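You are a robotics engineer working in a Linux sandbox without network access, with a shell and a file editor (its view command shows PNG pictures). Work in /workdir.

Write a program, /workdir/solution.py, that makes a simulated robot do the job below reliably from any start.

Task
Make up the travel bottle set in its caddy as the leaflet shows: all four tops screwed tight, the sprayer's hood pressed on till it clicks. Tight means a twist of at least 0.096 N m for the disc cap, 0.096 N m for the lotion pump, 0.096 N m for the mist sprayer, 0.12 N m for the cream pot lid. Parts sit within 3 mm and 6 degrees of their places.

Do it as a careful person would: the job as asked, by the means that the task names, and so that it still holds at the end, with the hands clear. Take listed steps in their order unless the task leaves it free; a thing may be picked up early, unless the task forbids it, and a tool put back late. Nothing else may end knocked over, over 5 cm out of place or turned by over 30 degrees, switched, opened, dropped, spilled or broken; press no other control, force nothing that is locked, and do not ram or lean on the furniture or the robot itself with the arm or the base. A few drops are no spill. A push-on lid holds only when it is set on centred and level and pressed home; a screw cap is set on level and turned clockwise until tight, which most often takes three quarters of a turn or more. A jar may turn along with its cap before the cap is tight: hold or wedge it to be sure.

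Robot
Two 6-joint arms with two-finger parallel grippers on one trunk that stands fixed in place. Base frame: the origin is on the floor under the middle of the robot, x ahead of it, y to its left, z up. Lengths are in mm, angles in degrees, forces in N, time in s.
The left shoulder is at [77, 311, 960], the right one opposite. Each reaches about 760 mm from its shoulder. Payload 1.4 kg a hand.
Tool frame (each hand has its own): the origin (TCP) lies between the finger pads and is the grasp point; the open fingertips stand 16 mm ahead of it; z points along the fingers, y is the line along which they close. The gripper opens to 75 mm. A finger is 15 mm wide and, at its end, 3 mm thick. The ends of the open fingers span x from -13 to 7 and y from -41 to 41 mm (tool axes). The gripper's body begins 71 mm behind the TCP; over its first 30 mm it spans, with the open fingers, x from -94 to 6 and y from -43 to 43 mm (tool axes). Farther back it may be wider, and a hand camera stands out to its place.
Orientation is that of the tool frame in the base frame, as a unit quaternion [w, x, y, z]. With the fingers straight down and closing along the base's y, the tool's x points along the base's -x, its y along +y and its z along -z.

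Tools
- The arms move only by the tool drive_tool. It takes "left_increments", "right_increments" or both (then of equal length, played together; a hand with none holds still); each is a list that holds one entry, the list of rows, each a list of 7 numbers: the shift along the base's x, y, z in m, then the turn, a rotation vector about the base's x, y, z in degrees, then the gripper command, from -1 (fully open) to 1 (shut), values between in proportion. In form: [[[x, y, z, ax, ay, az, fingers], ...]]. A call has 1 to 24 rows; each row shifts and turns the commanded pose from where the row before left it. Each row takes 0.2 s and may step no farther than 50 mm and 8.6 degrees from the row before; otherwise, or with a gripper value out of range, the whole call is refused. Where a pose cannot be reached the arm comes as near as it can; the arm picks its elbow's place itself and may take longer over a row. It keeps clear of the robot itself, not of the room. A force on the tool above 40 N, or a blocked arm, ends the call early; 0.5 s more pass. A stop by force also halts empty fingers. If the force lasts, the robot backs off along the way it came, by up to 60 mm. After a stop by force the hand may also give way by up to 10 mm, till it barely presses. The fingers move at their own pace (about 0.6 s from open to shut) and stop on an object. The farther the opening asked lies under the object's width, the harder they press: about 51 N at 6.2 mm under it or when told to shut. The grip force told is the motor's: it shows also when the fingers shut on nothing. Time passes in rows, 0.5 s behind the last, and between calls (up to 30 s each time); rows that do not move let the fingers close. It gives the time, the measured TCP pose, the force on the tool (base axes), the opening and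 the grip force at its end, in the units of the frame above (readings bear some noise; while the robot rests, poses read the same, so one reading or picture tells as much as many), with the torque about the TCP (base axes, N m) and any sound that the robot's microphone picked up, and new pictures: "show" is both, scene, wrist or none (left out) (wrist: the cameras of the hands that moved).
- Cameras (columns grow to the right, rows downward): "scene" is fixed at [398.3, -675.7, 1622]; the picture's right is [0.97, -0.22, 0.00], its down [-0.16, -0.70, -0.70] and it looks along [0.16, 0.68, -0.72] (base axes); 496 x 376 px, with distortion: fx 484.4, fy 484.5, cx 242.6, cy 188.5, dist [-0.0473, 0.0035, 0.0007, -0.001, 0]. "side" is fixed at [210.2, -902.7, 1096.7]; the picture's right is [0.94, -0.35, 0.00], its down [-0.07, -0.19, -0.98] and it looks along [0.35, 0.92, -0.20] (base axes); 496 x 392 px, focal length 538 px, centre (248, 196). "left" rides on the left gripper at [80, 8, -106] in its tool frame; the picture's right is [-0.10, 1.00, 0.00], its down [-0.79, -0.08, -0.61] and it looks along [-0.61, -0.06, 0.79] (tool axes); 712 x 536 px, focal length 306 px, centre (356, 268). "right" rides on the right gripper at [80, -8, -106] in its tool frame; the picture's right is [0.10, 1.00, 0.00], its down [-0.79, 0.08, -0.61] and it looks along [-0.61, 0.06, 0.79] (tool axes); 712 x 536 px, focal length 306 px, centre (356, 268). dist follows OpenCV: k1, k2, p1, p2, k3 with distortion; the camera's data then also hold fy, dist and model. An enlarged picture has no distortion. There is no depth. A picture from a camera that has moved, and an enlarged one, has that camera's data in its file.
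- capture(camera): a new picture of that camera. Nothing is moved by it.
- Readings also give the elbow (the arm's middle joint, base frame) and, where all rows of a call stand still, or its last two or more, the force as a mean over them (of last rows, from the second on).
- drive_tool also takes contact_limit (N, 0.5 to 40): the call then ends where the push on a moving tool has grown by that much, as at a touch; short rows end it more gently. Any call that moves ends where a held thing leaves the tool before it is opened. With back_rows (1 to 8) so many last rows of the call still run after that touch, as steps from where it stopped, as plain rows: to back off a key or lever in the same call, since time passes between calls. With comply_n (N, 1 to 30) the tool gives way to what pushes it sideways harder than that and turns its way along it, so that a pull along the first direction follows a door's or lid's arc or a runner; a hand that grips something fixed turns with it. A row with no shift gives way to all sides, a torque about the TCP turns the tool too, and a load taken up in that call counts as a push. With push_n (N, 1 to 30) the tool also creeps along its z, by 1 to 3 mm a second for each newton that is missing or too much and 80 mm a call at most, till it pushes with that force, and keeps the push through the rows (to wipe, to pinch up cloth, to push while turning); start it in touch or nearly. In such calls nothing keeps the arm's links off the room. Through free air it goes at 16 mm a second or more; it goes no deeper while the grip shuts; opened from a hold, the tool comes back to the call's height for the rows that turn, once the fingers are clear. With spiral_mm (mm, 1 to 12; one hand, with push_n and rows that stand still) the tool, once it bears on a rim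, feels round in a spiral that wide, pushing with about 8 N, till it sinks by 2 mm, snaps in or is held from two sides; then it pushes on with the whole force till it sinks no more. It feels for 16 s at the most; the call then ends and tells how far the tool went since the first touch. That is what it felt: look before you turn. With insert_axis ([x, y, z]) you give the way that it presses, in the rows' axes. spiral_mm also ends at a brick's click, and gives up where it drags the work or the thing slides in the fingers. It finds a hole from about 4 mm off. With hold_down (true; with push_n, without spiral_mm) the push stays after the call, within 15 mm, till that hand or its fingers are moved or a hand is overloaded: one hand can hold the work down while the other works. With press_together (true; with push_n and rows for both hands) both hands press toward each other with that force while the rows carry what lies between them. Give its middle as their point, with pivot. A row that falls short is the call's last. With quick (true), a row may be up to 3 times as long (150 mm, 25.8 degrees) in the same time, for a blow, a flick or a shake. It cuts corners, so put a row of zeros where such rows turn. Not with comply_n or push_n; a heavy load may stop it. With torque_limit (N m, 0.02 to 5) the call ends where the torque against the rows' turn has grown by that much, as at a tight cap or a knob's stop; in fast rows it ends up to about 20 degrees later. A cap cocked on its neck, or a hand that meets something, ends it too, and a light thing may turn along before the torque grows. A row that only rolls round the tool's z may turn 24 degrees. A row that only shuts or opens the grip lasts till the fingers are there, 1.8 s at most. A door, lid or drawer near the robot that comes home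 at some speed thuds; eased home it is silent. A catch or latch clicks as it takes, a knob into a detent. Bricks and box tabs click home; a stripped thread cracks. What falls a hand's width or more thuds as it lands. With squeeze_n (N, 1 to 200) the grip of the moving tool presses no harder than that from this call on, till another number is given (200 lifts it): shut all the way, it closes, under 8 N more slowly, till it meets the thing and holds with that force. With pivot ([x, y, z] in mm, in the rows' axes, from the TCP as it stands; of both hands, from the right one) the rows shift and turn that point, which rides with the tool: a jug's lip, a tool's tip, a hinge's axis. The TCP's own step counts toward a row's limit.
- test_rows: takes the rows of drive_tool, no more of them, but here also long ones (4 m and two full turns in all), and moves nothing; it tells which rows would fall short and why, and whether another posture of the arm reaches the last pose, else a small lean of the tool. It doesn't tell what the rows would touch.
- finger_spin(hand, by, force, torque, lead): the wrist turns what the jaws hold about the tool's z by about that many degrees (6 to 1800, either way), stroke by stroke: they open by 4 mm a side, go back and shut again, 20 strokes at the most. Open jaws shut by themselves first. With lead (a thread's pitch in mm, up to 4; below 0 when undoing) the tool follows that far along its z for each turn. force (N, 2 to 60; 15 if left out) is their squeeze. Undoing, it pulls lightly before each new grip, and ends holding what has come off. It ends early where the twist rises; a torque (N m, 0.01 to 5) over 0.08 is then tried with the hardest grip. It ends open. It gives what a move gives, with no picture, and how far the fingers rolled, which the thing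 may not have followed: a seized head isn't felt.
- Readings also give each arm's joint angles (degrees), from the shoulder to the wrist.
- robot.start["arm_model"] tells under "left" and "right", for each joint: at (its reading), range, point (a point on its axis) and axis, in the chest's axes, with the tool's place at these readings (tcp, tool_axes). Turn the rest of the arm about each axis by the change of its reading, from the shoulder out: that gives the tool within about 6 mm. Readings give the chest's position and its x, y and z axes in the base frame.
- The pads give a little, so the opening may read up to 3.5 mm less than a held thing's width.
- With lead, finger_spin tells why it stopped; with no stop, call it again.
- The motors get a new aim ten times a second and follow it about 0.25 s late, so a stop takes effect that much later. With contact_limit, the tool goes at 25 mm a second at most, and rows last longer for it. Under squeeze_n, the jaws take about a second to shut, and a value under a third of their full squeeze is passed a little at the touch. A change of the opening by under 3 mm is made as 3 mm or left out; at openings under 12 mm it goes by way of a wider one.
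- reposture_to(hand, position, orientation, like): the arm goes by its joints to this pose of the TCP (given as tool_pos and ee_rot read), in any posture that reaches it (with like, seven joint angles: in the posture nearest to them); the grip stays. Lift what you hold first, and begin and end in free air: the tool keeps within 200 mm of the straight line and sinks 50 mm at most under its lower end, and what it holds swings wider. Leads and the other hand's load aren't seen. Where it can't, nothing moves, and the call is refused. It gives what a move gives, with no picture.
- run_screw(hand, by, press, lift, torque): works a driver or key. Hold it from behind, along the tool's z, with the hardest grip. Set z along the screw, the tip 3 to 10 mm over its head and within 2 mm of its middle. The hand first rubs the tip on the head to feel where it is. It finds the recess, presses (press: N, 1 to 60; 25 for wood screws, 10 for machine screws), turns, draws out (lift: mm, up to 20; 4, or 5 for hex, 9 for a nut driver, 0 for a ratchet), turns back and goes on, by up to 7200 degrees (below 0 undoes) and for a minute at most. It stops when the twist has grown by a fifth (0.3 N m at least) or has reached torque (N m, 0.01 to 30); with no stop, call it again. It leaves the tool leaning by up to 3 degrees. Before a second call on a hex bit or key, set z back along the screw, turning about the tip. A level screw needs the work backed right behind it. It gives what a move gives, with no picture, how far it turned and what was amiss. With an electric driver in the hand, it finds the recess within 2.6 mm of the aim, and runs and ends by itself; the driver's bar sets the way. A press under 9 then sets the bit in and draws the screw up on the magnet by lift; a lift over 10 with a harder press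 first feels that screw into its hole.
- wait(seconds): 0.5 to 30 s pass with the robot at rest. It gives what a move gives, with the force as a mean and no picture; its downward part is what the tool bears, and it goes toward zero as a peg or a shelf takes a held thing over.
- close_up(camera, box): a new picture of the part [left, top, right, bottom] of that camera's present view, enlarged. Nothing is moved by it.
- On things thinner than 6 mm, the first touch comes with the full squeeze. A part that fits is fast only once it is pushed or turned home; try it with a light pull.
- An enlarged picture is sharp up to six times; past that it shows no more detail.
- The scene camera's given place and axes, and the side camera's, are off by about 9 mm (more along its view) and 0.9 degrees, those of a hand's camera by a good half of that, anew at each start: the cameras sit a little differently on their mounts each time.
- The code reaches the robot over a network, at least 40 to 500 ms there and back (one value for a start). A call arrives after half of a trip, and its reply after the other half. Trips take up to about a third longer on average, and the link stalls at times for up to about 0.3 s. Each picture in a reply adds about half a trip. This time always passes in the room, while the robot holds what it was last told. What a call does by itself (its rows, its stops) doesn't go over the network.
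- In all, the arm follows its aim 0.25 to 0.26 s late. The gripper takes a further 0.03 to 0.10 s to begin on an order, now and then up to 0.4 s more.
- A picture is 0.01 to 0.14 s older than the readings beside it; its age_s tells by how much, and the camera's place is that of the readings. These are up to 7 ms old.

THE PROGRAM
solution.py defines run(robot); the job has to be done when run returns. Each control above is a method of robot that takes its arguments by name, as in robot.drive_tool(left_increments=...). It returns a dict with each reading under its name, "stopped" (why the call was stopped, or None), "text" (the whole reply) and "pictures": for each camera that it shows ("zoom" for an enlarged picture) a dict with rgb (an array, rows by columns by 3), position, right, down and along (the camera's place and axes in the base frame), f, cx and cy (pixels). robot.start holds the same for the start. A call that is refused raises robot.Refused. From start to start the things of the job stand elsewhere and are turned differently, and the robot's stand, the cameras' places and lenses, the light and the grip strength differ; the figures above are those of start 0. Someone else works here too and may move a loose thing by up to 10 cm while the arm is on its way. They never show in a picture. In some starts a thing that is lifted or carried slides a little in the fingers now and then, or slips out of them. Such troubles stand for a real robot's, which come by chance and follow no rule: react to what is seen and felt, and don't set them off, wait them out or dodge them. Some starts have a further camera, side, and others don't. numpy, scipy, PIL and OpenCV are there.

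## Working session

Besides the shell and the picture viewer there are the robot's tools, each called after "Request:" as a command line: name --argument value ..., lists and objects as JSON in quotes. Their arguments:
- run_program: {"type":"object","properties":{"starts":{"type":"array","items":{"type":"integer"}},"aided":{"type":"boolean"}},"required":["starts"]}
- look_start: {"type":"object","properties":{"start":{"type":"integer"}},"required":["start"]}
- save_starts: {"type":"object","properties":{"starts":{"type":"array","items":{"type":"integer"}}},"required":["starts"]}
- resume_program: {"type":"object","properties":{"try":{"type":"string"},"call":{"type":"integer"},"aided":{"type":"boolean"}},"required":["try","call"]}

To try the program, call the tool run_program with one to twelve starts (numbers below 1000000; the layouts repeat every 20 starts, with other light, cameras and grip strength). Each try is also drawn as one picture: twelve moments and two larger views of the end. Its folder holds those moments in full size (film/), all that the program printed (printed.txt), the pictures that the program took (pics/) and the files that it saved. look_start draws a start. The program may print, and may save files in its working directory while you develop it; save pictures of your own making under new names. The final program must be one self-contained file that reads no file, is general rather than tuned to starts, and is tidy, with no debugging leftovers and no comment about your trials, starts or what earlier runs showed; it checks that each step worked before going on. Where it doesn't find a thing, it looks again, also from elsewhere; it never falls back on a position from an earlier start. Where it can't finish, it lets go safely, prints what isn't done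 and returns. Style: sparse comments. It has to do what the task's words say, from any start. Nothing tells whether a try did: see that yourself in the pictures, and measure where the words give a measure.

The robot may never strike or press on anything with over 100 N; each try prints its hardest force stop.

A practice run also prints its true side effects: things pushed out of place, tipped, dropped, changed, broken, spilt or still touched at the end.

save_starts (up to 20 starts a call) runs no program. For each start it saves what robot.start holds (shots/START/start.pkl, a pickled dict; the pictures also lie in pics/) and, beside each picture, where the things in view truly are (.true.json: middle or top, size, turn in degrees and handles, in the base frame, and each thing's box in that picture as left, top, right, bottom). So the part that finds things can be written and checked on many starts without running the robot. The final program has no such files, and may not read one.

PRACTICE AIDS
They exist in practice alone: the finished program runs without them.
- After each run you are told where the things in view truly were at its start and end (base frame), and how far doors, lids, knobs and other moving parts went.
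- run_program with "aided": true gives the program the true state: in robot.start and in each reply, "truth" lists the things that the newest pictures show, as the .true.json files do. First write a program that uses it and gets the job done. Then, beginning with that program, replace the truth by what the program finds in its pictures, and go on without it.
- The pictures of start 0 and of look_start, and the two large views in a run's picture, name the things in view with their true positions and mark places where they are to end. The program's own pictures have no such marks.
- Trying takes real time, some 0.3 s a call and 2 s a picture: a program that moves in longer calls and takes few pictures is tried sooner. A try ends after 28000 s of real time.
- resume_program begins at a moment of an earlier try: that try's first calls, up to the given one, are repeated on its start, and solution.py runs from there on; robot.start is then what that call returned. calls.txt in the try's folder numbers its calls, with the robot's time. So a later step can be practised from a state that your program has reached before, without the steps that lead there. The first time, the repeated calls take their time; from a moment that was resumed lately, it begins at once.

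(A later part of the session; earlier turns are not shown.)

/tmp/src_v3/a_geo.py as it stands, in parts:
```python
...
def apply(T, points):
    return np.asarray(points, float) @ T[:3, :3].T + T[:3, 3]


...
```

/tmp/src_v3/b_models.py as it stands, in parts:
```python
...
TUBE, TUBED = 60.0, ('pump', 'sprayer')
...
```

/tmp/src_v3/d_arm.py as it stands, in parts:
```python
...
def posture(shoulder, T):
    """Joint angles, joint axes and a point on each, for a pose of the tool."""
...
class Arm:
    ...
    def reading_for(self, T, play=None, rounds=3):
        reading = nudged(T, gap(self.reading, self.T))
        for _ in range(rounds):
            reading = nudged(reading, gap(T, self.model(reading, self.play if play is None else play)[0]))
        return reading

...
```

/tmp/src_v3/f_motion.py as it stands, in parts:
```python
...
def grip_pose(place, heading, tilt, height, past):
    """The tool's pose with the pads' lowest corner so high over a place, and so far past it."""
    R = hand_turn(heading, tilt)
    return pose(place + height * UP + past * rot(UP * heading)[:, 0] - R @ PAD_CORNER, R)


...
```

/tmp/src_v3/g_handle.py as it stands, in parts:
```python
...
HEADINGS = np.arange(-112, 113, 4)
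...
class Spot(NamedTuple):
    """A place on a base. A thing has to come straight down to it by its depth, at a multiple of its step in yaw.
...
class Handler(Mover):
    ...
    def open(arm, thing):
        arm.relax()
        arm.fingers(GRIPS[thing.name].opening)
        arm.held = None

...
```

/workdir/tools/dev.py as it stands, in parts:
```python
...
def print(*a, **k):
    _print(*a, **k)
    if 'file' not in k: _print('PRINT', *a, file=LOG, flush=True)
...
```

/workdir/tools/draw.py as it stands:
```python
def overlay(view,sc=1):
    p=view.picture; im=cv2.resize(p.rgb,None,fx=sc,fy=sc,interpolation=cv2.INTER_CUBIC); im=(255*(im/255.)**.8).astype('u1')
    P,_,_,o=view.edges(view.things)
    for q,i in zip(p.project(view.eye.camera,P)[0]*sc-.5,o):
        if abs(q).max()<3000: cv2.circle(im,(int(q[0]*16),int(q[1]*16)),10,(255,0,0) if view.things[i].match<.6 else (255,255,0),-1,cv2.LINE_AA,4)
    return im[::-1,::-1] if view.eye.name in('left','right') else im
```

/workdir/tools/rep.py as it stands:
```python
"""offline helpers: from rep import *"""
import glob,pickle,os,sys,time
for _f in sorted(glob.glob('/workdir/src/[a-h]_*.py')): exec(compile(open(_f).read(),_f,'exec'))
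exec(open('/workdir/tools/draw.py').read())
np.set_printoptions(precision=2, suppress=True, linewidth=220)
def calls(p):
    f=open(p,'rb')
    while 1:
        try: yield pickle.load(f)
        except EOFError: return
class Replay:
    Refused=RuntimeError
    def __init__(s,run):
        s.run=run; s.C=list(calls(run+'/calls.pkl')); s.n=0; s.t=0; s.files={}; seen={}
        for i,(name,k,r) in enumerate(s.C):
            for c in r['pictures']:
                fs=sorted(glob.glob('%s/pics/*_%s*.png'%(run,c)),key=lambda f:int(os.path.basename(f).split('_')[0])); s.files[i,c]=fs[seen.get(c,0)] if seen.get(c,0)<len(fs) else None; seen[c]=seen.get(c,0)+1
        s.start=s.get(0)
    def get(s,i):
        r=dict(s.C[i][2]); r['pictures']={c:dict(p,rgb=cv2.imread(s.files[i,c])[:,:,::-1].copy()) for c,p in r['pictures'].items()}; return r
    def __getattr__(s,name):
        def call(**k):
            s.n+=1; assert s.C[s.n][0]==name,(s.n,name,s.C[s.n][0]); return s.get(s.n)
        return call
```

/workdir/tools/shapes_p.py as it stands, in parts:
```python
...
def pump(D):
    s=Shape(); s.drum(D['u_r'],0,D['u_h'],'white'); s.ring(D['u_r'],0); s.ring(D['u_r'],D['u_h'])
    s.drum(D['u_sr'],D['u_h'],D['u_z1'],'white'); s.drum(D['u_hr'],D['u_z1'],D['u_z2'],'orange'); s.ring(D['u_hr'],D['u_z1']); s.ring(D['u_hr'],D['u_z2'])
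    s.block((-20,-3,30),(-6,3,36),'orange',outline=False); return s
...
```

```bash
cd /workdir && cat > tools/st.py <<'E'
"""load a saved state offline"""
from rep import *
import rep
_g=vars(rep)
def say(*a): pass
rep.say=say; rep.save_state=lambda *a:None
def load(run,tag,cls=None):
    S=(cls or Job)(Replay('/workdir/runs/'+run)); d=pickle.load(open('/workdir/runs/%s/state_%s.pkl'%(run,tag),'rb')); nodes={**S.named,'left':S.left,'right':S.right,None:None}
    for k,(l,p,sl,r,dp) in d['things'].items(): t=S.named[k]; t.local,t.parent,t.slack,t.rest,t.depth=l,nodes[p],sl,r,dp
    for a in S.arms: vars(a).update(d['arms'][a.name]); a.held=nodes[a.held]
    S.done=d['done']; S.holes={S.named[k]:Spot(S.block,o,TUBE) for k,o in d['holes'].items()}; S.robot.n=d['n']
    return S
E
python - <<'E'
import sys; sys.path.insert(0,'tools')
from st import *
def J(a,T): return posture(a.shoulder,a.reading_for(T))[0]
for s in (0,2,5,6,8):
    S=load('021_start%d'%s,'disc'); pump=S.named['pump']; print('start',s, 'offsets',S.left.terms[:6],S.right.terms[:6])
    for arm,name,place in ((S.left,'pump pick',pump.place),(S.right,'pump place',apply(S.named['orange'].T,(0,0,82.8))),(S.right,'spr place',apply(S.named['blue'].T,(0,0,82.8))),(S.right,'hood place',apply(S.named['blue'].T,(0,0,100))),(S.left,'spr pick',S.named['sprayer'].place)):
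        o=[]
        for tilt in (50,56,62,70,76,82):
            js=[J(arm,grip_pose(place,h,tilt,4,0))[2] for h in HEADINGS]; k=int(np.argmax(js))
            o.append('%d:%4.0f@%3d'%(tilt,js[k],HEADINGS[k]))
        print('  ',name,*o)
E
python - <<'E'
import numpy as np
E
```

```text
start 0 offsets [-0.13  0.61 -0.25  2.23  0.62 -0.71] [-0.08  0.61 -1.06  4.18 -0.26 -2.78]
   pump pick 50:  14@-112 56:  14@-112 62:  42@-36 70:  57@-36 76:  64@-36 82:  68@-36
   pump place 50:  14@-112 56:  14@-112 62:  34@ 36 70:  54@ 36 76:  62@ 36 82:  67@ 36
   spr place 50:  33@ 36 56:  53@ 32 62:  65@ 32 70:  76@ 32 76:  82@ 32 82:  86@ 32
   hood place 50:  28@ 36 56:  51@ 32 62:  64@ 32 70:  76@ 32 76:  82@ 32 82:  86@ 32
   spr pick 50:  14@-112 56:  14@-112 62:  14@-112 70:  14@-112 76:  28@-40 82:  39@-40
start 2 offsets [-0.04  0.5  -0.03  3.    1.77  0.48] [ 0.06  0.41 -0.39  2.15  1.63  1.2 ]
   pump pick 50:  14@-112 56:  21@-36 62:  46@-36 70:  60@-36 76:  66@-36 82:  70@-36
   pump place 50:  14@-112 56:  14@-112 62:  30@ 40 70:  52@ 40 76:  60@ 40 82:  65@ 40
   spr place 50:  28@ 36 56:  51@ 36 62:  63@ 36 70:  74@ 36 76:  80@ 36 82:  83@ 36
   hood place 50:  21@ 36 56:  49@ 36 62:  62@ 36 70:  74@ 36 76:  80@ 36 82:  84@ 36
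   spr pick 50:  14@-112 56:  14@-112 62:  14@-112 70:  14@-112 76:  35@-40 82:  43@-40
start 5 offsets [ 0.1   0.52 -0.6   1.92  0.28 -0.69] [ 0.17  0.23 -0.93  1.44  0.64 -1.14]
   pump pick 50:  14@-112 56:  14@-112 62:  41@-36 70:  57@-36 76:  64@-36 82:  68@-36
   pump place 50:  14@-112 56:  14@-112 62:  30@ 40 70:  52@ 40 76:  60@ 40 82:  65@ 40
   spr place 50:  26@ 36 56:  50@ 36 62:  63@ 36 70:  74@ 36 76:  80@ 36 82:  84@ 36
   hood place 50:  14@-112 56:  48@ 36 62:  62@ 36 70:  74@ 36 76:  80@ 36 82:  84@ 36
   spr pick 50:  14@-112 56:  14@-112 62:  14@-112 70:  14@-112 76:  27@-40 82:  38@-40
start 6 offsets [-0.07  0.86 -0.29  4.61  0.02  0.93] [-0.28  1.07 -0.95 -4.93 -0.29  0.41]
   pump pick 50:  14@-112 56:  27@-36 62:  48@-36 70:  61@-36 76:  68@-36 82:  71@-36
   pump place 50:  14@-112 56:  14@-112 62:  14@-112 70:  14@-112 76:  31@ 36 82:  42@ 36
   spr place 50:  14@-112 56:  14@-112 62:  37@ 32 70:  55@ 32 76:  63@ 32 82:  68@ 32
   hood place 50:  14@-112 56:  14@-112 62:  35@ 32 70:  54@ 32 76:  63@ 32 82:  68@ 32
   spr pick 50:  14@-112 56:  14@-112 62:  14@-112 70:  14@-112 76:  37@-40 82:  45@-40
start 8 offsets [ 0.39  0.39 -0.77  1.42 -0.45 -2.56] [ 0.55  0.13 -1.7   4.91  0.81  2.  ]
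   pump pick 50:  14@-112 56:  14@-112 62:  38@-32 70:  55@-32 76:  62@-32 82:  67@-32
   pump place 50:  14@-112 56:  14@-112 62:  42@ 40 70:  59@ 40 76:  66@ 40 82:  71@ 40
   spr place 50:  39@ 36 56:  57@ 36 62:  68@ 36 70:  79@ 36 76:  84@ 36 82:  88@ 36
   hood place 50:  36@ 36 56:  55@ 36 62:  67@ 36 70:  78@ 36 76:  84@ 36 82:  88@ 36
   spr pick 50:  14@-112 56:  14@-112 62:  14@-112 70:  14@-112 76:  14@-112 82:  34@-36
```

```bash
cd /workdir && for s in 6 2 5 0; do echo "== $s"; grep -B14 -A1 -E "landed (pump|sprayer) 5" runs/021_start$s/log.txt | grep -vE "caddy est" | sed 's/  */ /g' | cut -c1-200; done; echo; sed -n '/landed pump 59/,/landed pump 2/p' runs/021_start6/log.txt | grep -E "sink|landed"
```

```text
== 6
 pump est-true [ 2.4 -0.2 -1.6] lean 0.0/0 yaw -1/-90.0 [754.0, 851.0]
 closed pump 25.1 [ 0.01 -0.14 1.6 0. 0.09 -0.03]
#403 t=676 look left innov [-0.38 0.29 -1.17 0.03 0.08 -0.01] all 0.86 pump:0.80/222[-0.3 0.3 -0.3 0. -0.4 -0. ] 1.0s
 pump est-true [ 2.7 -0.4 -1.9] lean 0.3/0 yaw -1/-90.0 [824.0, 921.0]
#405 t=682 look left innov [-0.07 0.04 -0.72 -0.04 0.03 -0. ] all 0.83 orange:0.79/76[ 0.2 -0.2 -0. 0. 0. -0. ] pump:0.82/222[-0. -0.1 -0.7 -0.3 0.1 -0. ] 1.1s
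 orange est-true [0.4 0.3 0.4] lean 0.0/0 yaw -7/-97.0 [754.0, 843.0]
 pump est-true [ 2.4 0.1 -1.4] lean 0.9/1 yaw 52/-37.0 [860.0, 958.0]
#408 t=686 look left innov [ 0.04 0.11 -0.19 -0.03 0.04 -0. ] all 0.76 orange:0.78/100[ 0. -0. -0. -0. -0. 0.4] blue:0.50/4 pump:0.83/222[ 0. 0.1 -0.2 -0. -0. -0. ] 1.0s
 orange est-true [0.4 0.3 0.4] lean 0.0/0 yaw -7/-97.0 [754.0, 843.0]
 pump est-true [ 2. 0.4 -0.7] lean 0.1/0 yaw 52/-37.0 [849.0, 946.0]
 sink 69.3 aim 64.8 [ 0.16 -0.2 0. 0.03 -0. 0.08] 0
 sink 54.7 aim 69.3 [-4.28 -1.31 0. -0.06 2.9 -0.92] 3
 landed pump 59.1 0
#418 t=700 look left innov [-0.03 -0.01 -0.78 -0.05 0.02 0. ] all 0.82 orange:0.79/86[-0. 0.2 0. 0. 0. -0.4] pump:0.83/222[-0. -0.1 -0.8 -0.1 0.1 0. ] 1.0s
== 2
 closed pump 25.1 [-0.01 0.02 -0.51 -0.02 0.17 -0.15]
#343 t=563 look left innov [-0.26 -0.03 -1.17 0.02 0.1 -0.02] all 0.88 pump:0.85/215[-0.2 -0.1 -0.8 -0. 0. -0. ] 0.9s
 pump est-true [ 3.1 0.2 -1.1] lean 0.4/0 yaw -0/-90.0 [823.0, 921.0]
#345 t=568 look left innov [ 0.07 0.12 -0.47 -0.04 0.03 -0. ] all 0.86 orange:0.85/92[ 0. -0.1 -0. 0. -0. 0.1] pump:0.89/215[ 0.1 0.1 -0.5 0. -0. -0. ] 0.8s
 orange est-true [0. 1.1 0.4] lean 0.0/0 yaw -6/-95.0 [754.0, 843.0]
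 pump est-true [ 0.6 1. -0.9] lean 0.2/0 yaw 54/-35.0 [856.0, 954.0]
#348 t=571 look left innov [ 0.12 0.13 -0.18 0. 0.05 -0. ] all 0.87 orange:0.89/102[ 0.1 -0.2 -0. 0. 0. 0.4] pump:0.90/215[ 0.1 0.1 -0.2 -0. 0.1 0. ] 0.8s
 orange est-true [0.2 0.9 0.4] lean 0.0/0 yaw -5/-95.0 [754.0, 843.0]
 pump est-true [ 0.2 1. -1.3] lean 0.1/0 yaw 54/-35.0 [848.0, 946.0]
 sink 67.7 aim 65.6 [ 0.47 0.52 0. 0.06 -0.06 0.21] 0
 sink 67.3 aim 61.6 [ 0.45 -0.06 0. -0.2 -0.26 0.32] 0
 sink 54.7 aim 67.3 [-4.34 -0.65 0. -0.04 2.64 -0.81] 3
 landed pump 58.1 0
#357 t=583 look left innov [ 0.03 0.08 -0.3 -0.04 0.03 -0. ] all 0.86 orange:0.89/93[-0.1 0.1 0. -0. -0. -0.4] pump:0.89/215[ 0. 0.1 -0.3 -0. 0. -0. ] 1.0s
== 5
 blue est-true [-0. -0.5 0.4] lean 0.0/0 yaw -9/-99.0 [754.0, 843.0]
 sprayer est-true [-0.2 -1.8 -0.5] lean 0.9/1 yaw 30/-53.0 [864.0, 962.0]
#559 t=1015 look right innov [ 0.28 -0.21 0.19 -0. -0.05 0.01] all 0.87 board:0.96/24 caddy:0.80/155[-0.2 -0.1 -0. -0. -0. -0.1] blue:0.82/138[-0. -0.2 0. 0. 0. -0.1] sprayer:0.80/193[ 0.3 -0.2 0.2 -0
 blue est-true [-0.1 -0.7 0.4] lean 0.1/0 yaw -9/-99.0 [754.0, 843.0]
 sprayer est-true [ 0. -1.9 -0.6] lean 0.5/1 yaw 31/-52.0 [843.0, 941.0]
 hold sprayer None match 0.80 -> 0.87 [-0.57 -0.06 -1.15 0.12 -1.08 -0.17]
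 hold sprayer 0 match 0.80 -> 0.84 [-0.56 -0.05 -1.1 0.22 -0.92 -0.11]
 hold sprayer 18 match 0.80 -> 0.83 [-0.48 -0.07 -1.21 -0.91 -0.67 -0.91]
 hold sprayer -18 match 0.80 -> 0.84 [-0.59 -0.05 -1.08 0.22 -1.05 -0.09]
 sink 67.5 aim 64.6 [ 1.43 -0.9 0. -0.18 -0.2 -0.49] 0
 sink 62.7 aim 60.6 [ 0.3 0.79 0. -0.1 -0.04 -0.2 ] 0
 sink 56.4 aim 56.6 [-0.01 0.73 0. 0.15 -0.11 0.13] 0
 sink 54.7 aim 52.6 [ 0.75 0.34 0. 0.15 -0.2 -0.07] 0
 landed sprayer 56.1 0
#569 t=1032 look right innov [ 0.19 -0.69 -0.53 -0.08 -0.05 0. ] all 0.91 board:1.00/19 caddy:0.80/88[-0.1 0.6 -0. -0. -0. 0.2] blue:0.86/105[-0.2 0.7 0. -0. -0. 0.4] sprayer:0.82/192[ 0.2 -0.7 -0.5 -
== 0
 sprayer est-true [ 3.9 0. -1. ] lean 0.1/4 yaw -5/-92.0 [823.0, 922.0]
 hold sprayer None match 0.72 -> 0.68 [ 1.54 -0.13 -1.55 0.08 3.06 -0.09]
 hold sprayer 0 match 0.72 -> 0.74 [ 0.04 0.02 0.08 -0.39 -0.16 1.03]
 hold sprayer 18 match 0.72 -> 0.68 [ 2.69 -0.25 -2.56 -0.04 5.98 -0.18]
 hold sprayer -18 match 0.72 -> 0.69 [ 1.42 -0.18 -1.39 -0.16 3.21 0.73]
#754 t=1392 look right innov [ 0.18 -0.08 0.2 0.02 -0.03 -0.03] all 0.90 board:0.94/17 caddy:0.00/3 block:0.96/117[-0. 0.1 0. 0. -0. 0. ] sprayer:0.72/192[ 0.1 -0.1 0.2 0. -0. -0. ] 0.7s
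 sprayer est-true [ 3.9 -0.1 -0.4] lean 0.1/4 yaw -4/-91.0 [817.0, 916.0]
 hold sprayer None match 0.72 -> 0.72 [ 1.42 -0.14 -1.46 -0.2 2.69 0.27]
 hold sprayer 0 match 0.72 -> 0.80 [ 0.25 0.04 -0.27 -0.62 -0.53 0.84]
 hold sprayer 18 match 0.72 -> 0.71 [ 2.21 -0.3 -2.17 -0.2 5.18 0.35]
 hold sprayer -18 match 0.72 -> 0.71 [ 2.04 -0.2 -1.9 0.35 5.27 0.89]
 sink 59.4 aim 59.1 [-0.08 0.49 0. -0.01 -0.15 -0.04] 0
 sink 59.6 aim 55.1 [ 0.6 0.39 0. 0.04 -0.41 -0.06] 0
 sink 58.5 aim 59.6 [ 0.09 0.58 0. 0.13 -0.26 -0.04] 3
 landed sprayer 59.5 0
#763 t=1406 look right innov [ 0.02 0.1 -0.25 -0.01 0.02 0. ] all 0.87 board:0.81/16 block:0.91/113[ 0.2 -0.6 0. 0. -0. -0. ] sprayer:0.72/189[ 0.1 0.1 -0.1 -0.1 0.1 0. ] 0.7s
--
 hold sprayer -18 match 0.40 -> 0.75 [-2.76 0.01 -1.45 0.13 -1.68 -0.26]
SLID sprayer [-2.81 -0.01 -1.39 -0.08 -1.75 -0.42]
#853 t=1547 look right innov [-0.35 -0.42 -1.11 -0.05 0.02 0.03] all 0.86 board:0.96/23 caddy:0.83/168[-0.2 0. 0. -0. 0. -0.3] blue:0.77/133[-0. 0.4 0. -0. 0. -1.2] sprayer:0.83/178[-0.4 -0.4 -1.1 0. 
 blue est-true [1.4 0.7 0.4] lean 0.1/0 yaw -12/-103.0 [754.0, 843.0]
 sprayer est-true [0.6 0.4 0.3] lean 0.9/1 yaw 29/-60.0 [848.0, 945.0]
#858 t=1552 look right innov [-0.31 -0.22 -1.5 -0.06 0.09 0.08] all 0.86 board:1.00/18 caddy:0.80/128[-0.4 -0.1 -0. -0. 0. 0.2] blue:0.77/111[-0.3 -0.1 -0. 0. 0. 0.6] sprayer:0.81/178[-0.4 -0.2 -1.5 -
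 blue est-true [1.1 0.6 0.4] lean 0.1/0 yaw -12/-103.0 [754.0, 843.0]
 sprayer est-true [ 0.7 0.2 -0.5] lean 0.3/0 yaw 28/-61.0 [851.0, 948.0]
 sink 62.2 aim 65.4 [ 0.13 0.56 0. -0.11 -0.04 -0.12] 0
 sink 65.0 aim 61.4 [ 0.53 1.03 0. 0.07 -0.31 -0.05] 0
 sink 60.2 aim 57.4 [ 0.72 0.71 0. -0.06 -0.19 -0.07] 0
 sink 53.1 aim 53.4 [ 1.26 0.7 0. 0.08 -0.14 -0.14] 0
 landed sprayer 57.0 0
#868 t=1566 look right innov [ 0. -0.39 -0.12 -0.03 -0.04 0. ] all 0.84 board:0.94/18 caddy:0.80/113[-0.4 0.3 -0. -0. 0. -0. ] blue:0.70/107[-0.4 0.4 0. -0. 0. 0.1] sprayer:0.82/178[ 0. -0.4 -0.1 -0. 

   landed pump 59.1 0
      sink 67.6 aim 63.9 [ 0.26 -0.26  0.   -0.26 -0.17  0.21] 0
      sink 57.7 aim 59.9 [ 0.81 -0.16  0.    0.18 -0.09 -0.04] 0
      sink 54.6 aim 55.9 [ 0.65 -0.08  0.    0.18 -0.1  -0.03] 0
      sink 13.9 aim 13.5 [ 0.44  0.2   0.    0.07 -0.25  0.34] 0
      sink 9.4 aim 9.5 [ 0.3   0.31  0.    0.2  -0.14  0.3 ] 0
      sink 6.0 aim 5.5 [ 0.92 -0.09  0.    0.07 -0.26  0.37] 0
      sink 6.1 aim 1.5 [ 1.56 -0.45  0.   -0.01 -0.57  0.26] 0
      sink 5.2 aim 6.1 [-0.4  -0.04  0.    0.24  0.26 -0.1 ] 3
      sink -1.5 aim 5.2 [-2.72 -1.04 -0.   -0.17  1.49 -0.66] 4.5
      sink -0.7 aim -5.5 [-0.47  1.2  -0.    0.44  0.03  0.48] 0
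      sink -1.2 aim -0.7 [-0.27  0.43 -0.    0.39  0.23  0.1 ] 3
      sink -2.1 aim -1.2 [-0.9  -0.04 -0.    0.21  0.6  -0.  ] 4.5
   landed pump 2.5 0
```

```bash
cd /workdir && sed -n '/STATE pump call/,/STATE sprayer_on/p' runs/021_start0/log.txt | grep -E "^#|sprayer est|SLID|PLAN|landed|closed" | sed 's/  */ /g; s/innov.*sprayer:/ /' | cut -c1-120 | awk '/^#/{printf "%s", $0; next} {print}' | head -90
```

```text
PLAN sprayer right (np.int64(0), 56) blue [ 0. 0. 82.8]
#610 t=1148 look right  0.93/138[ 1.3 0.5 0. -0. -0. -0.1] 2.5s sprayer est-true [ 1.9 -0.6 -0.6] lean 0.0/0 yaw -4/-90.0 [754.0, 851.0]
#612 t=1153 look right  0.70/156[-0.6 0.1 0. 0. -0. -0. ] 1.4s sprayer est-true [ 1.3 -0.5 -0.6] lean 0.0/0 yaw -4/-90.0 [754.0, 851.0]
 closed sprayer 25.3 [-0.26 -1.07 0.8 -0.38 -0.08 -0.21]
#617 t=1163 look right  0.66/179[ 0.1 -0. 0.8 -0. 0. 0. ] 0.8s sprayer est-true [ 0.5 0. -0.6] lean 0.4/0 yaw -4/-90.0 [826.0, 923.0]
#619 t=1170 look right  0.68/179[-0.4 -0.5 -0.4 0. -0.1 0. ] 3.0s sprayer est-true [ 0.2 0.4 -0.6] lean 0.7/0 yaw 41/-45.0 [856.0, 954.0]
SLID sprayer [-0.81 0.07 -1.34 0.05 -1.95 0.14]
#621 t=1180 look right  0.78/190[ 0.4 -0. 0.6 0.1 0.1 -0. ] 0.8s sprayer est-true [ 1. 0.1 -0.7] lean 0.5/1 yaw -4/-90.0 [829.0, 927.0]
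#624 t=1185 look right  0.81/188[-0.2 0.1 -0.1 -0. 0. 0. ] 0.9s sprayer est-true [ 1.2 0.1 -0.2] lean 0.5/2 yaw -4/-90.0 [816.0, 914.0]
#635 t=1200 look right  0.81/160[ 0.1 -0. 0.2 -0. 0.1 -0. ] 0.8s sprayer est-true [ 1.1 -0.3 -1.2] lean 0.0/1 yaw -4/-90.0 [777.0, 874.0]
 landed sprayer -0.8 0
#652 t=1225 look right  0.88/138[-0.7 -0.6 0. -0. -0. 0.2] 0.8s sprayer est-true [ 3. 0.1 -0.6] lean 0.0/0 yaw -5/-91.0 [754.0, 851.0]
PLAN sprayer right (np.int64(0), 56) blue [ 0. 0. 82.8]
#655 t=1229 look right  0.85/138[-0.7 -0.3 0. -0. -0. -0.2] 0.7s sprayer est-true [ 2.3 -0.2 -0.6] lean 0.0/0 yaw -5/-91.0 [754.0, 851.0]
#657 t=1232 look right  0.76/155[-0.2 -0.2 0. 0. -0. 0.1] 0.9s sprayer est-true [ 2. -0.3 -0.6] lean 0.0/0 yaw -5/-91.0 [754.0, 851.0]
 closed sprayer 25.3 [ 1.3 -0.74 0.48 -0.28 -0.49 -0.11]
#661 t=1240 look right  0.67/181[ 0.3 -0.1 -0.1 -0. -0.1 -0. ] 0.8s sprayer est-true [ 0.5 0.2 -0.7] lean 0.4/2 yaw -5/-90.0 [823.0, 921.0]
SLID sprayer [-0.29 0.07 -0.54 0.16 -5.03 0.24]
#663 t=1244 look right  0.81/188[ 0. 0.1 0.4 0. -0.1 -0. ] 0.7s sprayer est-true [ 2.1 -0.8 -0.9] lean 0.3/3 yaw -4/-90.0 [825.0, 923.0]
#666 t=1247 look right  0.80/188[-0.2 0.1 -0.4 -0. 0. 0. ] 0.7s sprayer est-true [ 2.5 -0.1 -0.4] lean 0.1/3 yaw -5/-90.0 [817.0, 915.0]
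#675 t=1260 look right  0.92/166[ 0. 0. 0.4 0. -0. -0. ] 0.9s sprayer est-true [ 2.9 0.1 -0.3] lean 0.4/2 yaw -4/-90.0 [777.0, 875.0]
 landed sprayer -0.2 0
#694 t=1287 look right  0.88/138[-0.2 -0.4 0. 0. -0. 0.1] 0.7s sprayer est-true [ 2.5 0.6 -0.6] lean 0.0/0 yaw -4/-90.0 [754.0, 851.0]
PLAN sprayer right (np.int64(0), 56) blue [ 0. 0. 82.8]
#697 t=1291 look right  0.86/138[ 0.2 0.1 0. -0. -0. -0.1] 0.7s sprayer est-true [ 2.7 0.7 -0.6] lean 0.0/0 yaw -5/-90.0 [754.0, 851.0]
#699 t=1294 look right  0.74/155[-0.3 -0.3 0. 0. -0. -0.1] 0.8s sprayer est-true [ 2.4 0.4 -0.6] lean 0.0/0 yaw -5/-90.0 [754.0, 851.0]
 closed sprayer 25.3 [-0.42 0.35 -0.4 -0.01 -0. 0.26]
#705 t=1305 look right  0.66/177[ 0.3 -0. 0.5 0. -0.1 -0. ] 0.7s sprayer est-true [ 1.6 0.3 -1.1] lean 0.2/1 yaw -5/-91.0 [825.0, 922.0]
#707 t=1312 look right  0.71/177[ 0.1 -0.2 -0.3 0.1 -0.2 0. ] 0.8s sprayer est-true [ 0.7 0.5 -0.6] lean 0.7/2 yaw 41/-45.0 [858.0, 956.0]
#709 t=1316 look right  0.69/177[-0.2 0. 0.1 0.1 -0. 0. ] 0.9s sprayer est-true [ 1.5 0.5 -0.4] lean 0.2/1 yaw 41/-45.0 [847.0, 945.0]
SLID sprayer [ 0.57 0.06 -1.88 -0.49 -2.41 -0.33]
#711 t=1323 look right  0.70/200[ 0.1 -0. -0.2 0.1 0. -0. ] 0.8s sprayer est-true [ 0.2 -0. -0.8] lean 0.1/0 yaw -4/-91.0 [826.0, 924.0]
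#714 t=1328 look right  0.74/202[ 0.1 0.1 0.1 0. -0.1 -0. ] 0.8s sprayer est-true [ 0. -0.5 -1.1] lean 0.2/0 yaw -5/-91.0 [820.0, 917.0]
#723 t=1342 look right  0.73/176[ 0. 0.4 0.2 -0. 0. -0. ] 0.8s sprayer est-true [ 0.9 -0.2 -1.1] lean 0.1/0 yaw -5/-91.0 [775.0, 872.0]
 landed sprayer 0.6 0
#737 t=1364 look right  0.87/139[ 0.7 1.8 0. -0. -0. 0.1] 0.7s sprayer est-true [ 2.5 0.4 -0.6] lean 0.0/0 yaw -5/-91.0 [754.0, 851.0]
PLAN sprayer right (np.int64(0), 56) blue [ 0. 0. 82.8]
#740 t=1368 look right  0.83/138[-0.4 -0.2 0. -0. -0. -0.2] 0.6s sprayer est-true [ 2. 0.3 -0.6] lean 0.0/0 yaw -5/-91.0 [754.0, 851.0]
#742 t=1371 look right  0.72/156[-0.1 -0.1 0. 0. 0. 0.2] 0.7s sprayer est-true [ 1.9 0.2 -0.6] lean 0.0/0 yaw -5/-91.0 [754.0, 851.0]
 closed sprayer 25.3 [ 0.09 -0.41 0.61 -0.26 0. 0. ]
#748 t=1382 look right  0.64/180[-0. 0.1 0.5 0.2 -0.1 0. ] 0.7s sprayer est-true [ 1.3 0.3 -0.9] lean 0.3/1 yaw -5/-91.0 [826.0, 924.0]
SLID sprayer [-1.25 0. -0.4 -0.61 -5.36 0.48]
#751 t=1387 look right  0.72/191[-0.1 -0. -0.1 0. -0. 0. ] 0.8s sprayer est-true [ 3.9 0. -1. ] lean 0.1/4 yaw -5/-92.0 [823.0, 922.0]
#754 t=1392 look right  0.72/192[ 0.1 -0.1 0.2 0. -0. -0. ] 0.7s sprayer est-true [ 3.9 -0.1 -0.4] lean 0.1/4 yaw -4/-91.0 [817.0, 916.0]
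 landed sprayer 59.5 0
#763 t=1406 look right  0.72/189[ 0.1 0.1 -0.1 -0.1 0.1 0. ] 0.7s sprayer est-true [ 4.8 0.2 -0.1] lean 0.3/5 yaw -5/-92.0 [824.0, 923.0]
#766 t=1410 look right  0.66/190[-0.1 0.1 0.4 0. -0. 0. ] 0.8s sprayer est-true [ 4.5 -0.3 -0.6] lean 0.2/5 yaw -5/-92.0 [818.0, 917.0]
SLID sprayer [ 0.86 -0.03 -0.9 -0.29 2.7 0.7 ]
#769 t=1415 look right  0.71/203[ 0.2 0. -0.3 0. 0.2 -0. ] 0.7s sprayer est-true [ 1.8 0.8 -0.1] lean 0.2/2 yaw -5/-92.0 [823.0, 921.0]
#772 t=1420 look right  0.74/203[ 0.1 0.1 0.5 0. -0. -0. ] 0.7s sprayer est-true [ 2. -0.1 -0.6] lean 0.2/2 yaw -4/-91.0 [820.0, 918.0]
#780 t=1433 look right  0.77/159[-0.1 0.2 0. -0.1 -0.2 -0. ] 0.8s sprayer est-true [ 1.6 0.8 -0.8] lean 0.3/1 yaw -5/-91.0 [775.0, 873.0]
 landed sprayer 1.2 0
#798 t=1460 look right  0.92/139[ 0.4 -0.5 0. 0. -0. 0.3] 0.6s sprayer est-true [ 3.1 0.9 -0.6] lean 0.0/0 yaw -5/-92.0 [754.0, 851.0]
PLAN sprayer right (np.int64(0), 56) blue [ 0. 0. 82.8]
#801 t=1464 look right  0.88/139[-0.5 -0.4 -0. -0. -0. -0.1] 0.7s sprayer est-true [ 2.6 0.5 -0.6] lean 0.0/0 yaw -5/-92.0 [754.0, 851.0]
#803 t=1467 look right  0.75/155[-0.5 -0. 0. 0. -0. -0.1] 0.6s sprayer est-true [ 2.1 0.5 -0.6] lean 0.0/0 yaw -5/-92.0 [754.0, 851.0]
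 closed sprayer 25.5 [ 0.14 -0.66 0.42 -0.1 0.01 -0.62]
#812 t=1482 look right  0.42/178[ 0.1 -0.3 -0.4 -0.1 0. 0. ] 0.8s sprayer est-true [0.1 0.1 4.8] lean 0.2/4 yaw -5/-93.0 [819.0, 918.0]
SLID sprayer [ 5.57 -0.02 1.5 0.2 -3.19 -0.4 ]
#815 t=1487 look right  0.81/201[ 0. 0.1 0.6 0. -0.1 -0. ] 0.7s sprayer est-true [-0.1 -0.5 -1.6] lean 0.3/1 yaw -5/-93.0 [825.0, 923.0]
#818 t=1490 look right  0.82/201[-0.1 0. -0. 0. 0.1 0. ] 0.7s sprayer est-true [-0.2 -0.7 -0.8] lean 0.2/1 yaw -5/-93.0 [819.0, 917.0]
#827 t=1503 look right  0.88/173[ 0.2 -0.1 0.1 0.1 -0.1 -0. ] 0.7s sprayer est-true [-0. 0.3 -1.2] lean 0.2/1 yaw -5/-93.0 [775.0, 873.0]
 landed sprayer -0.4 0
#841 t=1523 look right  0.91/139[2. 1. 0. 0. 0. 0.4] 0.6s sprayer est-true [ 2.1 0.6 -0.6] lean 0.0/0 yaw -5/-93.0 [754.0, 851.0]
PLAN sprayer right (np.int64(0), 56) blue [ 0. 0. 82.8]
#844 t=1527 look right  0.88/138[-0.5 -0.3 -0. -0. -0. -0.1] 0.6s sprayer est-true [ 1.6 0.4 -0.6] lean 0.0/0 yaw -5/-93.0 [754.0, 851.0]
#846 t=1530 look right  0.75/155[-0.2 -0.1 0. 0. -0. 0.1] 0.7s sprayer est-true [ 1.4 0.3 -0.6] lean 0.0/0 yaw -5/-93.0 [754.0, 851.0]
 closed sprayer 25.3 [ 0.99 0.24 1.35 0.1 -0.57 0.02]
#851 t=1540 look right  0.40/183[ 0.3 -0.3 -0.2 -0. 0. -0. ] 0.7s sprayer est-true [-0.8 0.6 -3.4] lean 0.2/2 yaw -5/-93.0 [823.0, 921.0]
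SLID sprayer [-2.81 -0.01 -1.39 -0.08 -1.75 -0.42]
#853 t=1547 look right  0.83/178[-0.4 -0.4 -1.1 0. -0. 0. ] 0.9s sprayer est-true [0.6 0.4 0.3] lean 0.9/1 yaw 29/-60.0 [848.0, 945.0]
#858 t=1552 look right  0.81/178[-0.4 -0.2 -1.5 -0.1 0.1 0.1] 2.2s sprayer est-true [ 0.7 0.2 -0.5] lean 0.3/0 yaw 28/-61.0 [851.0, 948.0]
 landed sprayer 57.0 0
#868 t=1566 look right  0.82/178[ 0. -0.4 -0.1 -0. -0.1 0. ] 0.8s sprayer est-true [ 0.8 0.8 -0.6] lean 0.1/0 yaw 28/-61.0 [856.0, 953.0]
#871 t=1569 look right  0.85/178[-0.2 -0.1 -0.1 -0. 0. 0. ] 0.8s sprayer est-true [ 0.6 -0.4 -0.5] lean 0.2/0 yaw 28/-61.0 [847.0, 944.0]
#879 t=1580 look right  0.83/144[ 0.4 0.1 -0.2 0.1 -0.2 0. ] 0.7s sprayer est-true [-0.2 -0.3 -0.5] lean 0.2/1 yaw 28/-61.0 [797.0, 895.0]
 landed sprayer -1.6 0
```

```bash
cd /workdir && python - <<'E'
import sys; sys.path.insert(0,'tools')
from rep import *
R=Replay('runs/021_start0'); ims=[]
for n in (617,661,663,751):
    a=R.get(n)['pictures']['right']['rgb'][:,:,::-1]; b=cv2.imread('runs/021_start0/ov/%03d.jpg'%n)
    s=b.shape[0]/a.shape[0]; b=cv2.resize(b,a.shape[1::-1],interpolation=cv2.INTER_AREA)
    g=(255*(a/255.)**0.7).astype('u1')
    ims.append(np.vstack([cv2.resize(x[30:330,290:430],None,fx=2.2,fy=2.2,interpolation=cv2.INTER_CUBIC) for x in (g,b)]))
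cv2.imwrite('/tmp/m.png',np.hstack(ims))
E
```

```text
(no output)
```

View /tmp/m.png

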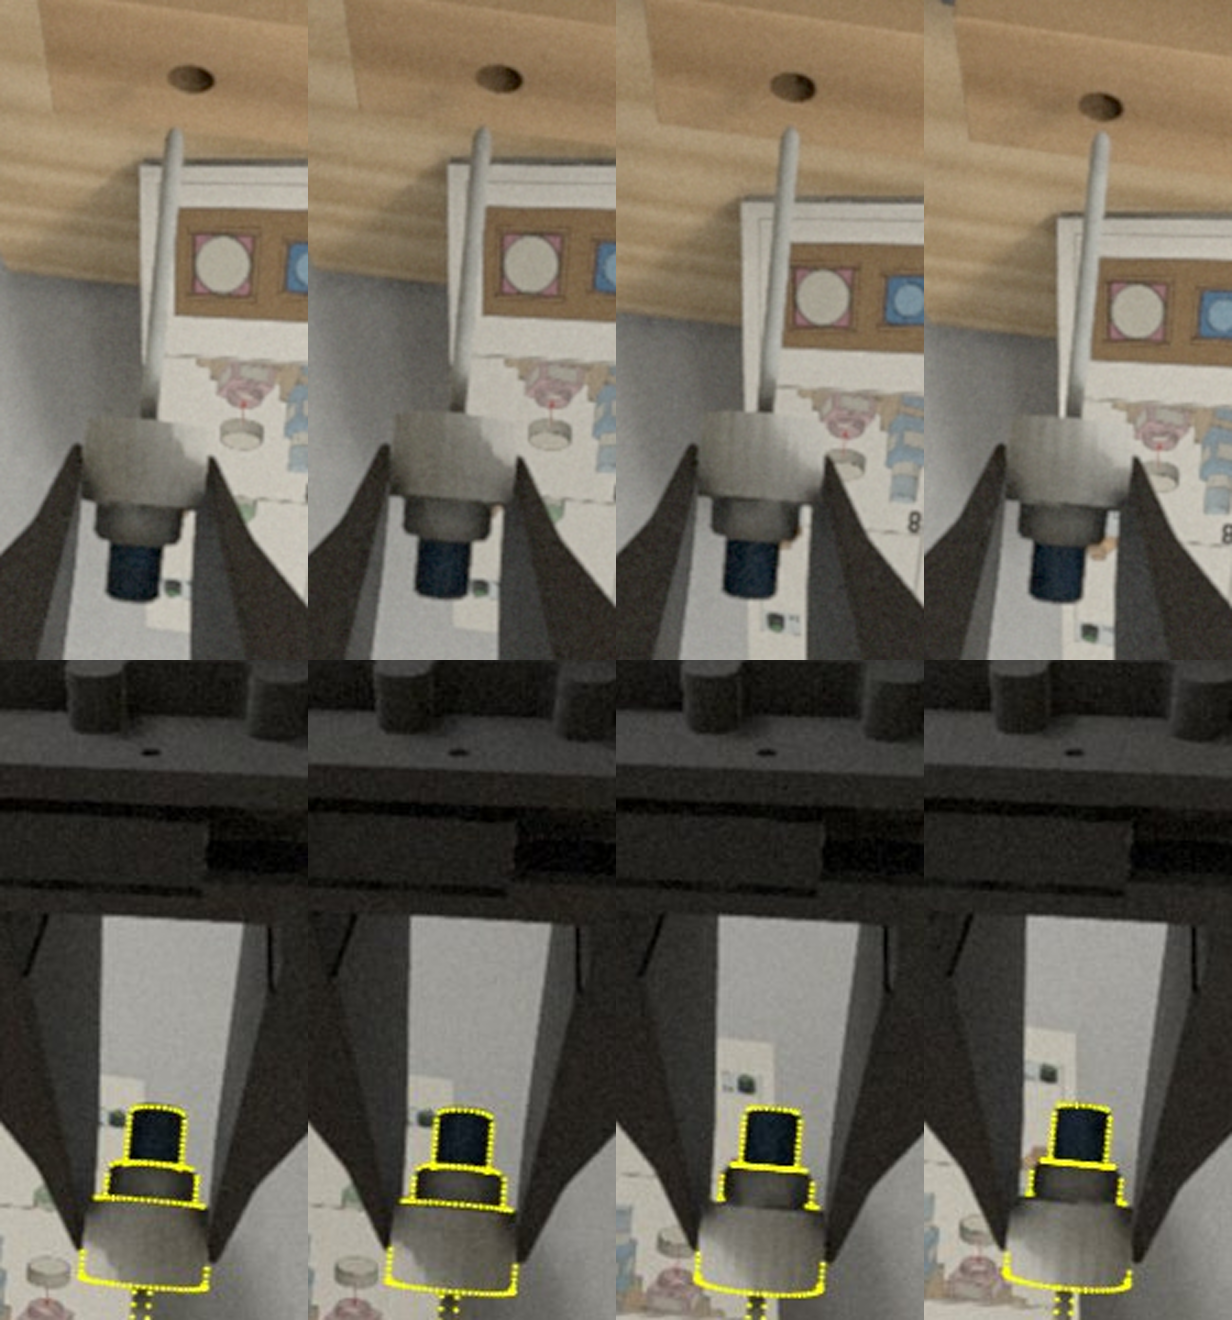

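```bash
cd /workdir && sed -n '/STATE blue call/,/STATE pot call/p' runs/021_start0/log.txt | grep -vE "sink" | sed 's/  */ /g' | cut -c1-250; sed -n '1,/STATE green/p' runs/021_start0/log.txt | grep -E "search|review" | cut -c1-250
```

```text
STATE blue call 141
PLAN pot left (np.float64(-34.34564372630531), 50) caddy [ 0. -98. 6.]
#144 t=261 look left innov [0.57 0.54 0.51 0.04 0.01 0.11] all 0.82 board:0.99/83 pot:0.52/266[ 0.6 0.5 0. 0. 0. -0.5] 1.5s
 pot est-true [ 1.3 -0.9 0.4] lean 0.0/0 yaw -34/-90.0 [748.0, 799.0]
#146 t=265 look left innov [0.24 0.01 0.23 0.09 0.04 0.02] all 0.82 board:0.91/69 pot:0.67/265[ 0.5 -0.6 -0. -0. -0. -0.4] 1.6s
 pot est-true [ 1.9 -1.5 0.4] lean 0.0/0 yaw -35/-90.0 [748.0, 799.0]
TROUBLE pot the fingers did not close on the pot
#156 t=284 look left innov [ 0.15 -0.02 0.26 -0.07 0.02 0.04] all 0.79 board:0.99/206 pot:0.59/195 1.0s
#158 t=287 look left innov [ 0.34 0.74 -0.4 0.09 0.02 0.09] all 0.77 board:1.00/116 pot:0.40/299 0.8s
#160 t=290 look left innov [ 0.03 0.12 0.11 -0.09 0.01 -0.11] all 0.79 board:0.96/98 pot:0.43/268 1.1s
#163 t=301 look right innov [ 0.44 -0.62 2.22 -0.39 -0.03 0.1 ] all 0.82 board:0.92/191 pot:0.54/268 0.9s
#165 t=304 look right innov [-0.33 1.11 -0.35 0.11 0.16 0.05] all 0.83 board:0.98/128 pot:0.53/269 0.9s
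#167 t=308 look right innov [ 0.5 0.21 0.17 -0.16 -0.29 0.12] all 0.77 board:0.99/84 pot:0.50/299 0.8s
 review caddy 0.46/6.0 0.77/3673 block 0.66/5.5 0.91/844 green 0.08/5.0 0.88/828 orange 0.23/5.6 0.81/1027 blue 0.07/5.2 0.79/979 pot 0.61/5.6 0.55/1608 disc 0.70/5.9 0.93/678 lid 0.92/6.0 0.89/864 hood 0.98/6.0 0.93/613 sprayer 0.41/5.5 0.88/692 pum
 review caddy 0.45/6.0 0.76/3666 block 0.66/5.5 0.91/844 green 0.08/5.0 0.88/828 orange 0.24/5.7 0.81/1032 blue 0.07/5.3 0.79/978 pot 0.62/5.6 0.54/1606 disc 0.70/5.9 0.93/678 lid 0.92/6.0 0.89/864 hood 0.98/6.0 0.93/613 sprayer 0.41/5.5 0.88/692 pum
PLAN pot left (np.float64(-31.9689810811868), 50) caddy [ 0. -98. 6.]
#172 t=328 look left innov [-0.83 -0.78 0.48 -0.01 0.01 -0.16] all 0.86 board:0.95/87 pot:0.76/282[ 0.6 0.3 -0. 0. 0. 20.6] 1.7s
 pot est-true [0.7 0.5 0.4] lean 0.0/0 yaw -11/-101.0 [748.0, 799.0]
#174 t=332 look left innov [ 0.84 0.95 -0.29 0.05 0.06 0.02] all 0.87 board:0.94/71 pot:0.71/266[-0.1 -0.3 -0. 0. 0. -0. ] 0.9s
 pot est-true [0.6 0.2 0.4] lean 0.0/0 yaw -11/-101.0 [748.0, 799.0]
#176 t=335 look left innov [-0.06 0.02 -0.15 0. -0.01 -0.01] all 0.88 board:0.66/29 pot:0.80/265[ 0.1 0.4 -0. 0. 0. 0.3] 1.0s
 pot est-true [0.7 0.6 0.4] lean 0.0/0 yaw -11/-101.0 [748.0, 799.0]
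 closed pot 41.2 [ 0.31 -0.37 0.26 -0.12 -0.14 -0.03]
#180 t=341 look left innov [-0.02 0.04 -0.59 -0.07 0.07 -0.02] all 0.91 board:1.00/24 pot:0.75/256[-0.1 0. -0.6 -0. 0.1 -0. ] 1.0s
 pot est-true [ 0.8 -0.2 -0.4] lean 0.7/1 yaw -11/-101.0 [756.0, 808.0]
 hold pot None match 0.75 -> 0.74 [ 0.21 -0.06 -0.19 0.07 0.26 0.41]
 hold pot 0 match 0.75 -> 0.75 [ 0.2 -0.02 -0.2 -0.08 0.22 0.39]
 hold pot 18 match 0.75 -> 0.75 [ 0.23 -0.11 -0.23 0.17 0.24 0.62]
 hold pot -18 match 0.75 -> 0.75 [ 0.2 -0.07 -0.2 0.07 0.21 0.51]
 #181 drive_tool stopped: stopped in row 4 (left hand): the held thing left the tool; the commanded pose is now the measured one {'stopped in row 4 (left hand)': 'the held thing left the tool; the commanded pose is now the measured one'}
TROUBLE pot the left arm was stopped: stopped in row 4 (left hand): the held thing left the tool; the commanded pose is now the measured one
DROPPED pot
#186 t=356 look left innov [ 0.26 0.39 0.04 0.06 -0.03 0.09] all 0.81 board:0.99/191 1.1s
#188 t=359 look left innov [-0.16 0.16 -0.35 0.01 0.09 0.03] all 0.84 board:1.00/129 1.0s
#197 t=370 look left innov [-0.62 -0.03 -0.02 -0.08 -0. -0.16] all 0.84 board:0.99/100 6.0s
#200 t=380 look right innov [ 0.24 -1.06 0.4 -0.18 -0.09 0. ] all 0.87 board:0.94/191 1.1s
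#202 t=383 look right innov [-0.47 0.27 -0.23 0.07 0.06 0.01] all 0.86 board:0.99/127 1.1s
#204 t=387 look right innov [-0.38 0.5 -0.02 -0.02 -0.08 0.15] all 0.82 board:0.98/86 1.2s
 review caddy 0.47/5.8 0.77/3599 block 0.67/6.5 0.91/1019 green 0.15/5.7 0.85/1176 orange 0.22/5.7 0.79/1022 blue 0.01/4.0 0.84/581 disc 0.70/5.9 0.94/680 lid 0.91/5.9 0.86/862 hood 0.98/6.0 0.92/613 sprayer 0.37/6.6 0.87/831 pump 0.50/5.6 0.88/870
 search pot 4.00 [511. 1. 0.]
 review caddy 0.47/5.8 0.77/3597 block 0.67/6.5 0.91/1021 green 0.16/5.7 0.86/1175 orange 0.22/5.7 0.79/1036 blue 0.01/4.1 0.84/585 pot 0.79/5.7 0.77/1700 disc 0.70/5.9 0.94/679 lid 0.91/5.8 0.86/861 hood 0.98/6.0 0.92/613 sprayer 0.37/6.6 0.86/831 p
PLAN pot left (np.float64(-12.826210296897152), 50) caddy [ 0. -98. 6.]
#209 t=414 look left innov [ 0.04 -0.05 0.07 -0.01 0.02 -0.08] all 0.86 board:0.94/53 pot:0.71/266[ 0.3 -0.2 0. 0. 0. -0.1] 1.0s
 pot est-true [0.9 0.4 0.4] lean 0.0/0 yaw -12/-102.0 [748.0, 799.0]
#211 t=418 look left innov [ 0.38 0.22 0.1 -0.08 -0. -0.03] all 0.88 board:1.00/20 pot:0.84/265[ 0.1 0.1 -0. 0. 0. 0.6] 1.1s
 pot est-true [1. 0.5 0.4] lean 0.0/0 yaw -12/-102.0 [748.0, 799.0]
 closed pot 41.2 [ 0.05 -1.07 0.51 -0.11 0.21 -0.25]
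#217 t=427 look left innov [ 0. 0.05 -0.83 0.08 -0.02 -0.06] all 0.90 board:0.89/19 pot:0.78/256[-0.2 0.1 -0.5 0.1 0.2 -0.1] 1.1s
 pot est-true [1.2 0.1 0. ] lean 1.0/1 yaw -12/-102.0 [757.0, 809.0]
 hold pot None match 0.78 -> 0.80 [ 0.22 -0.08 -0.82 0.18 0.52 0.1 ]
 hold pot 0 match 0.78 -> 0.80 [ 0.28 -0.14 -0.88 0.45 0.58 0.14]
 hold pot 18 match 0.78 -> 0.80 [ 0.29 -0.02 -0.95 -0.09 0.51 0.18]
 hold pot -18 match 0.78 -> 0.80 [ 0.3 -0.09 -0.96 0.11 0.51 0.32]
#219 t=434 look left innov [ 0.21 0.11 -0.09 0.1 0.01 0.03] all 0.84 board:0.94/18 caddy:0.80/346[-0.6 -0.4 -0. 0. 0. -0.1] pot:0.82/255[ 0.2 0.1 -0.1 0.1 0.1 0. ] 1.0s
 caddy est-true [ 0.7 -0.3 -0.1] lean 0.1/0 yaw -0/-90.0 [748.0, 782.0]
 pot est-true [ 1.2 0.5 -0.1] lean 0.4/0 yaw -0/-91.0 [784.0, 835.0]
#222 t=437 look left innov [-0.29 -0.02 -1.23 0.02 0.03 -0.01] all 0.83 board:1.00/15 caddy:0.80/353[0.6 0.1 0. 0. 0. 0.1] pot:0.80/256[-0.3 -0. -1.2 0. -0. -0. ] 1.0s
 caddy est-true [ 1.3 -0.2 -0.1] lean 0.1/0 yaw -0/-90.0 [748.0, 782.0]
 pot est-true [2.1 0.2 0.1] lean 0.1/0 yaw -0/-91.0 [779.0, 830.0]
 landed pot 0.6 0
#240 t=463 look left innov [ 0.43 0.03 -0.31 0.06 -0.07 0.02] all 0.86 board:1.00/15 caddy:0.86/500[-1.7 0.9 -0. 0. 0. -0.2] pot:0.77/243[-2.2 0.1 -0.1 0. 0. 0.1] 1.1s
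 caddy est-true [ 0.6 0.7 -0.1] lean 0.1/0 yaw -0/-91.0 [748.0, 782.0]
 pot est-true [ 0.8 -0.1 0.3] lean 0.1/0 yaw -0/-90.0 [754.0, 805.0]
STATE pot call 240
   review
   search caddy 4.56 [655.  95.  -0.]
   search block 4.14 [ 665. -145.    0.]
   search green 2.10 [499. 235.  -0.]
   search orange 3.16 [499. 163.  -0.]
   search blue 3.90 [499.  85.  -0.]
   search pot 3.75 [499.   7.   0.]
   search disc 3.24 [493. -77.   0.]
   search lid 5.00 [ 481. -161.    0.]
   search hood 5.40 [ 553. -185.    0.]
   search sprayer 2.07 [ 661.06 -185.17   65.4 ]
   search pump 2.46 [ 661.16 -111.17   65.39]
   review caddy 0.80/5.4 0.76/4030 block 0.66/6.5 0.86/1000 green 0.66/4.3 0.83/1054 orange 0.74/5.1 0.85/1286 blue 0.80/5.2 0.88/1349 pot 0.57/5.7 0.56/1668 disc 0.69/5.9 0.93/680 lid 0.93/5.6 0.88/846 hood 0.97/6.0 0.93/611 sprayer 0.44/6.1 0.86/74
```

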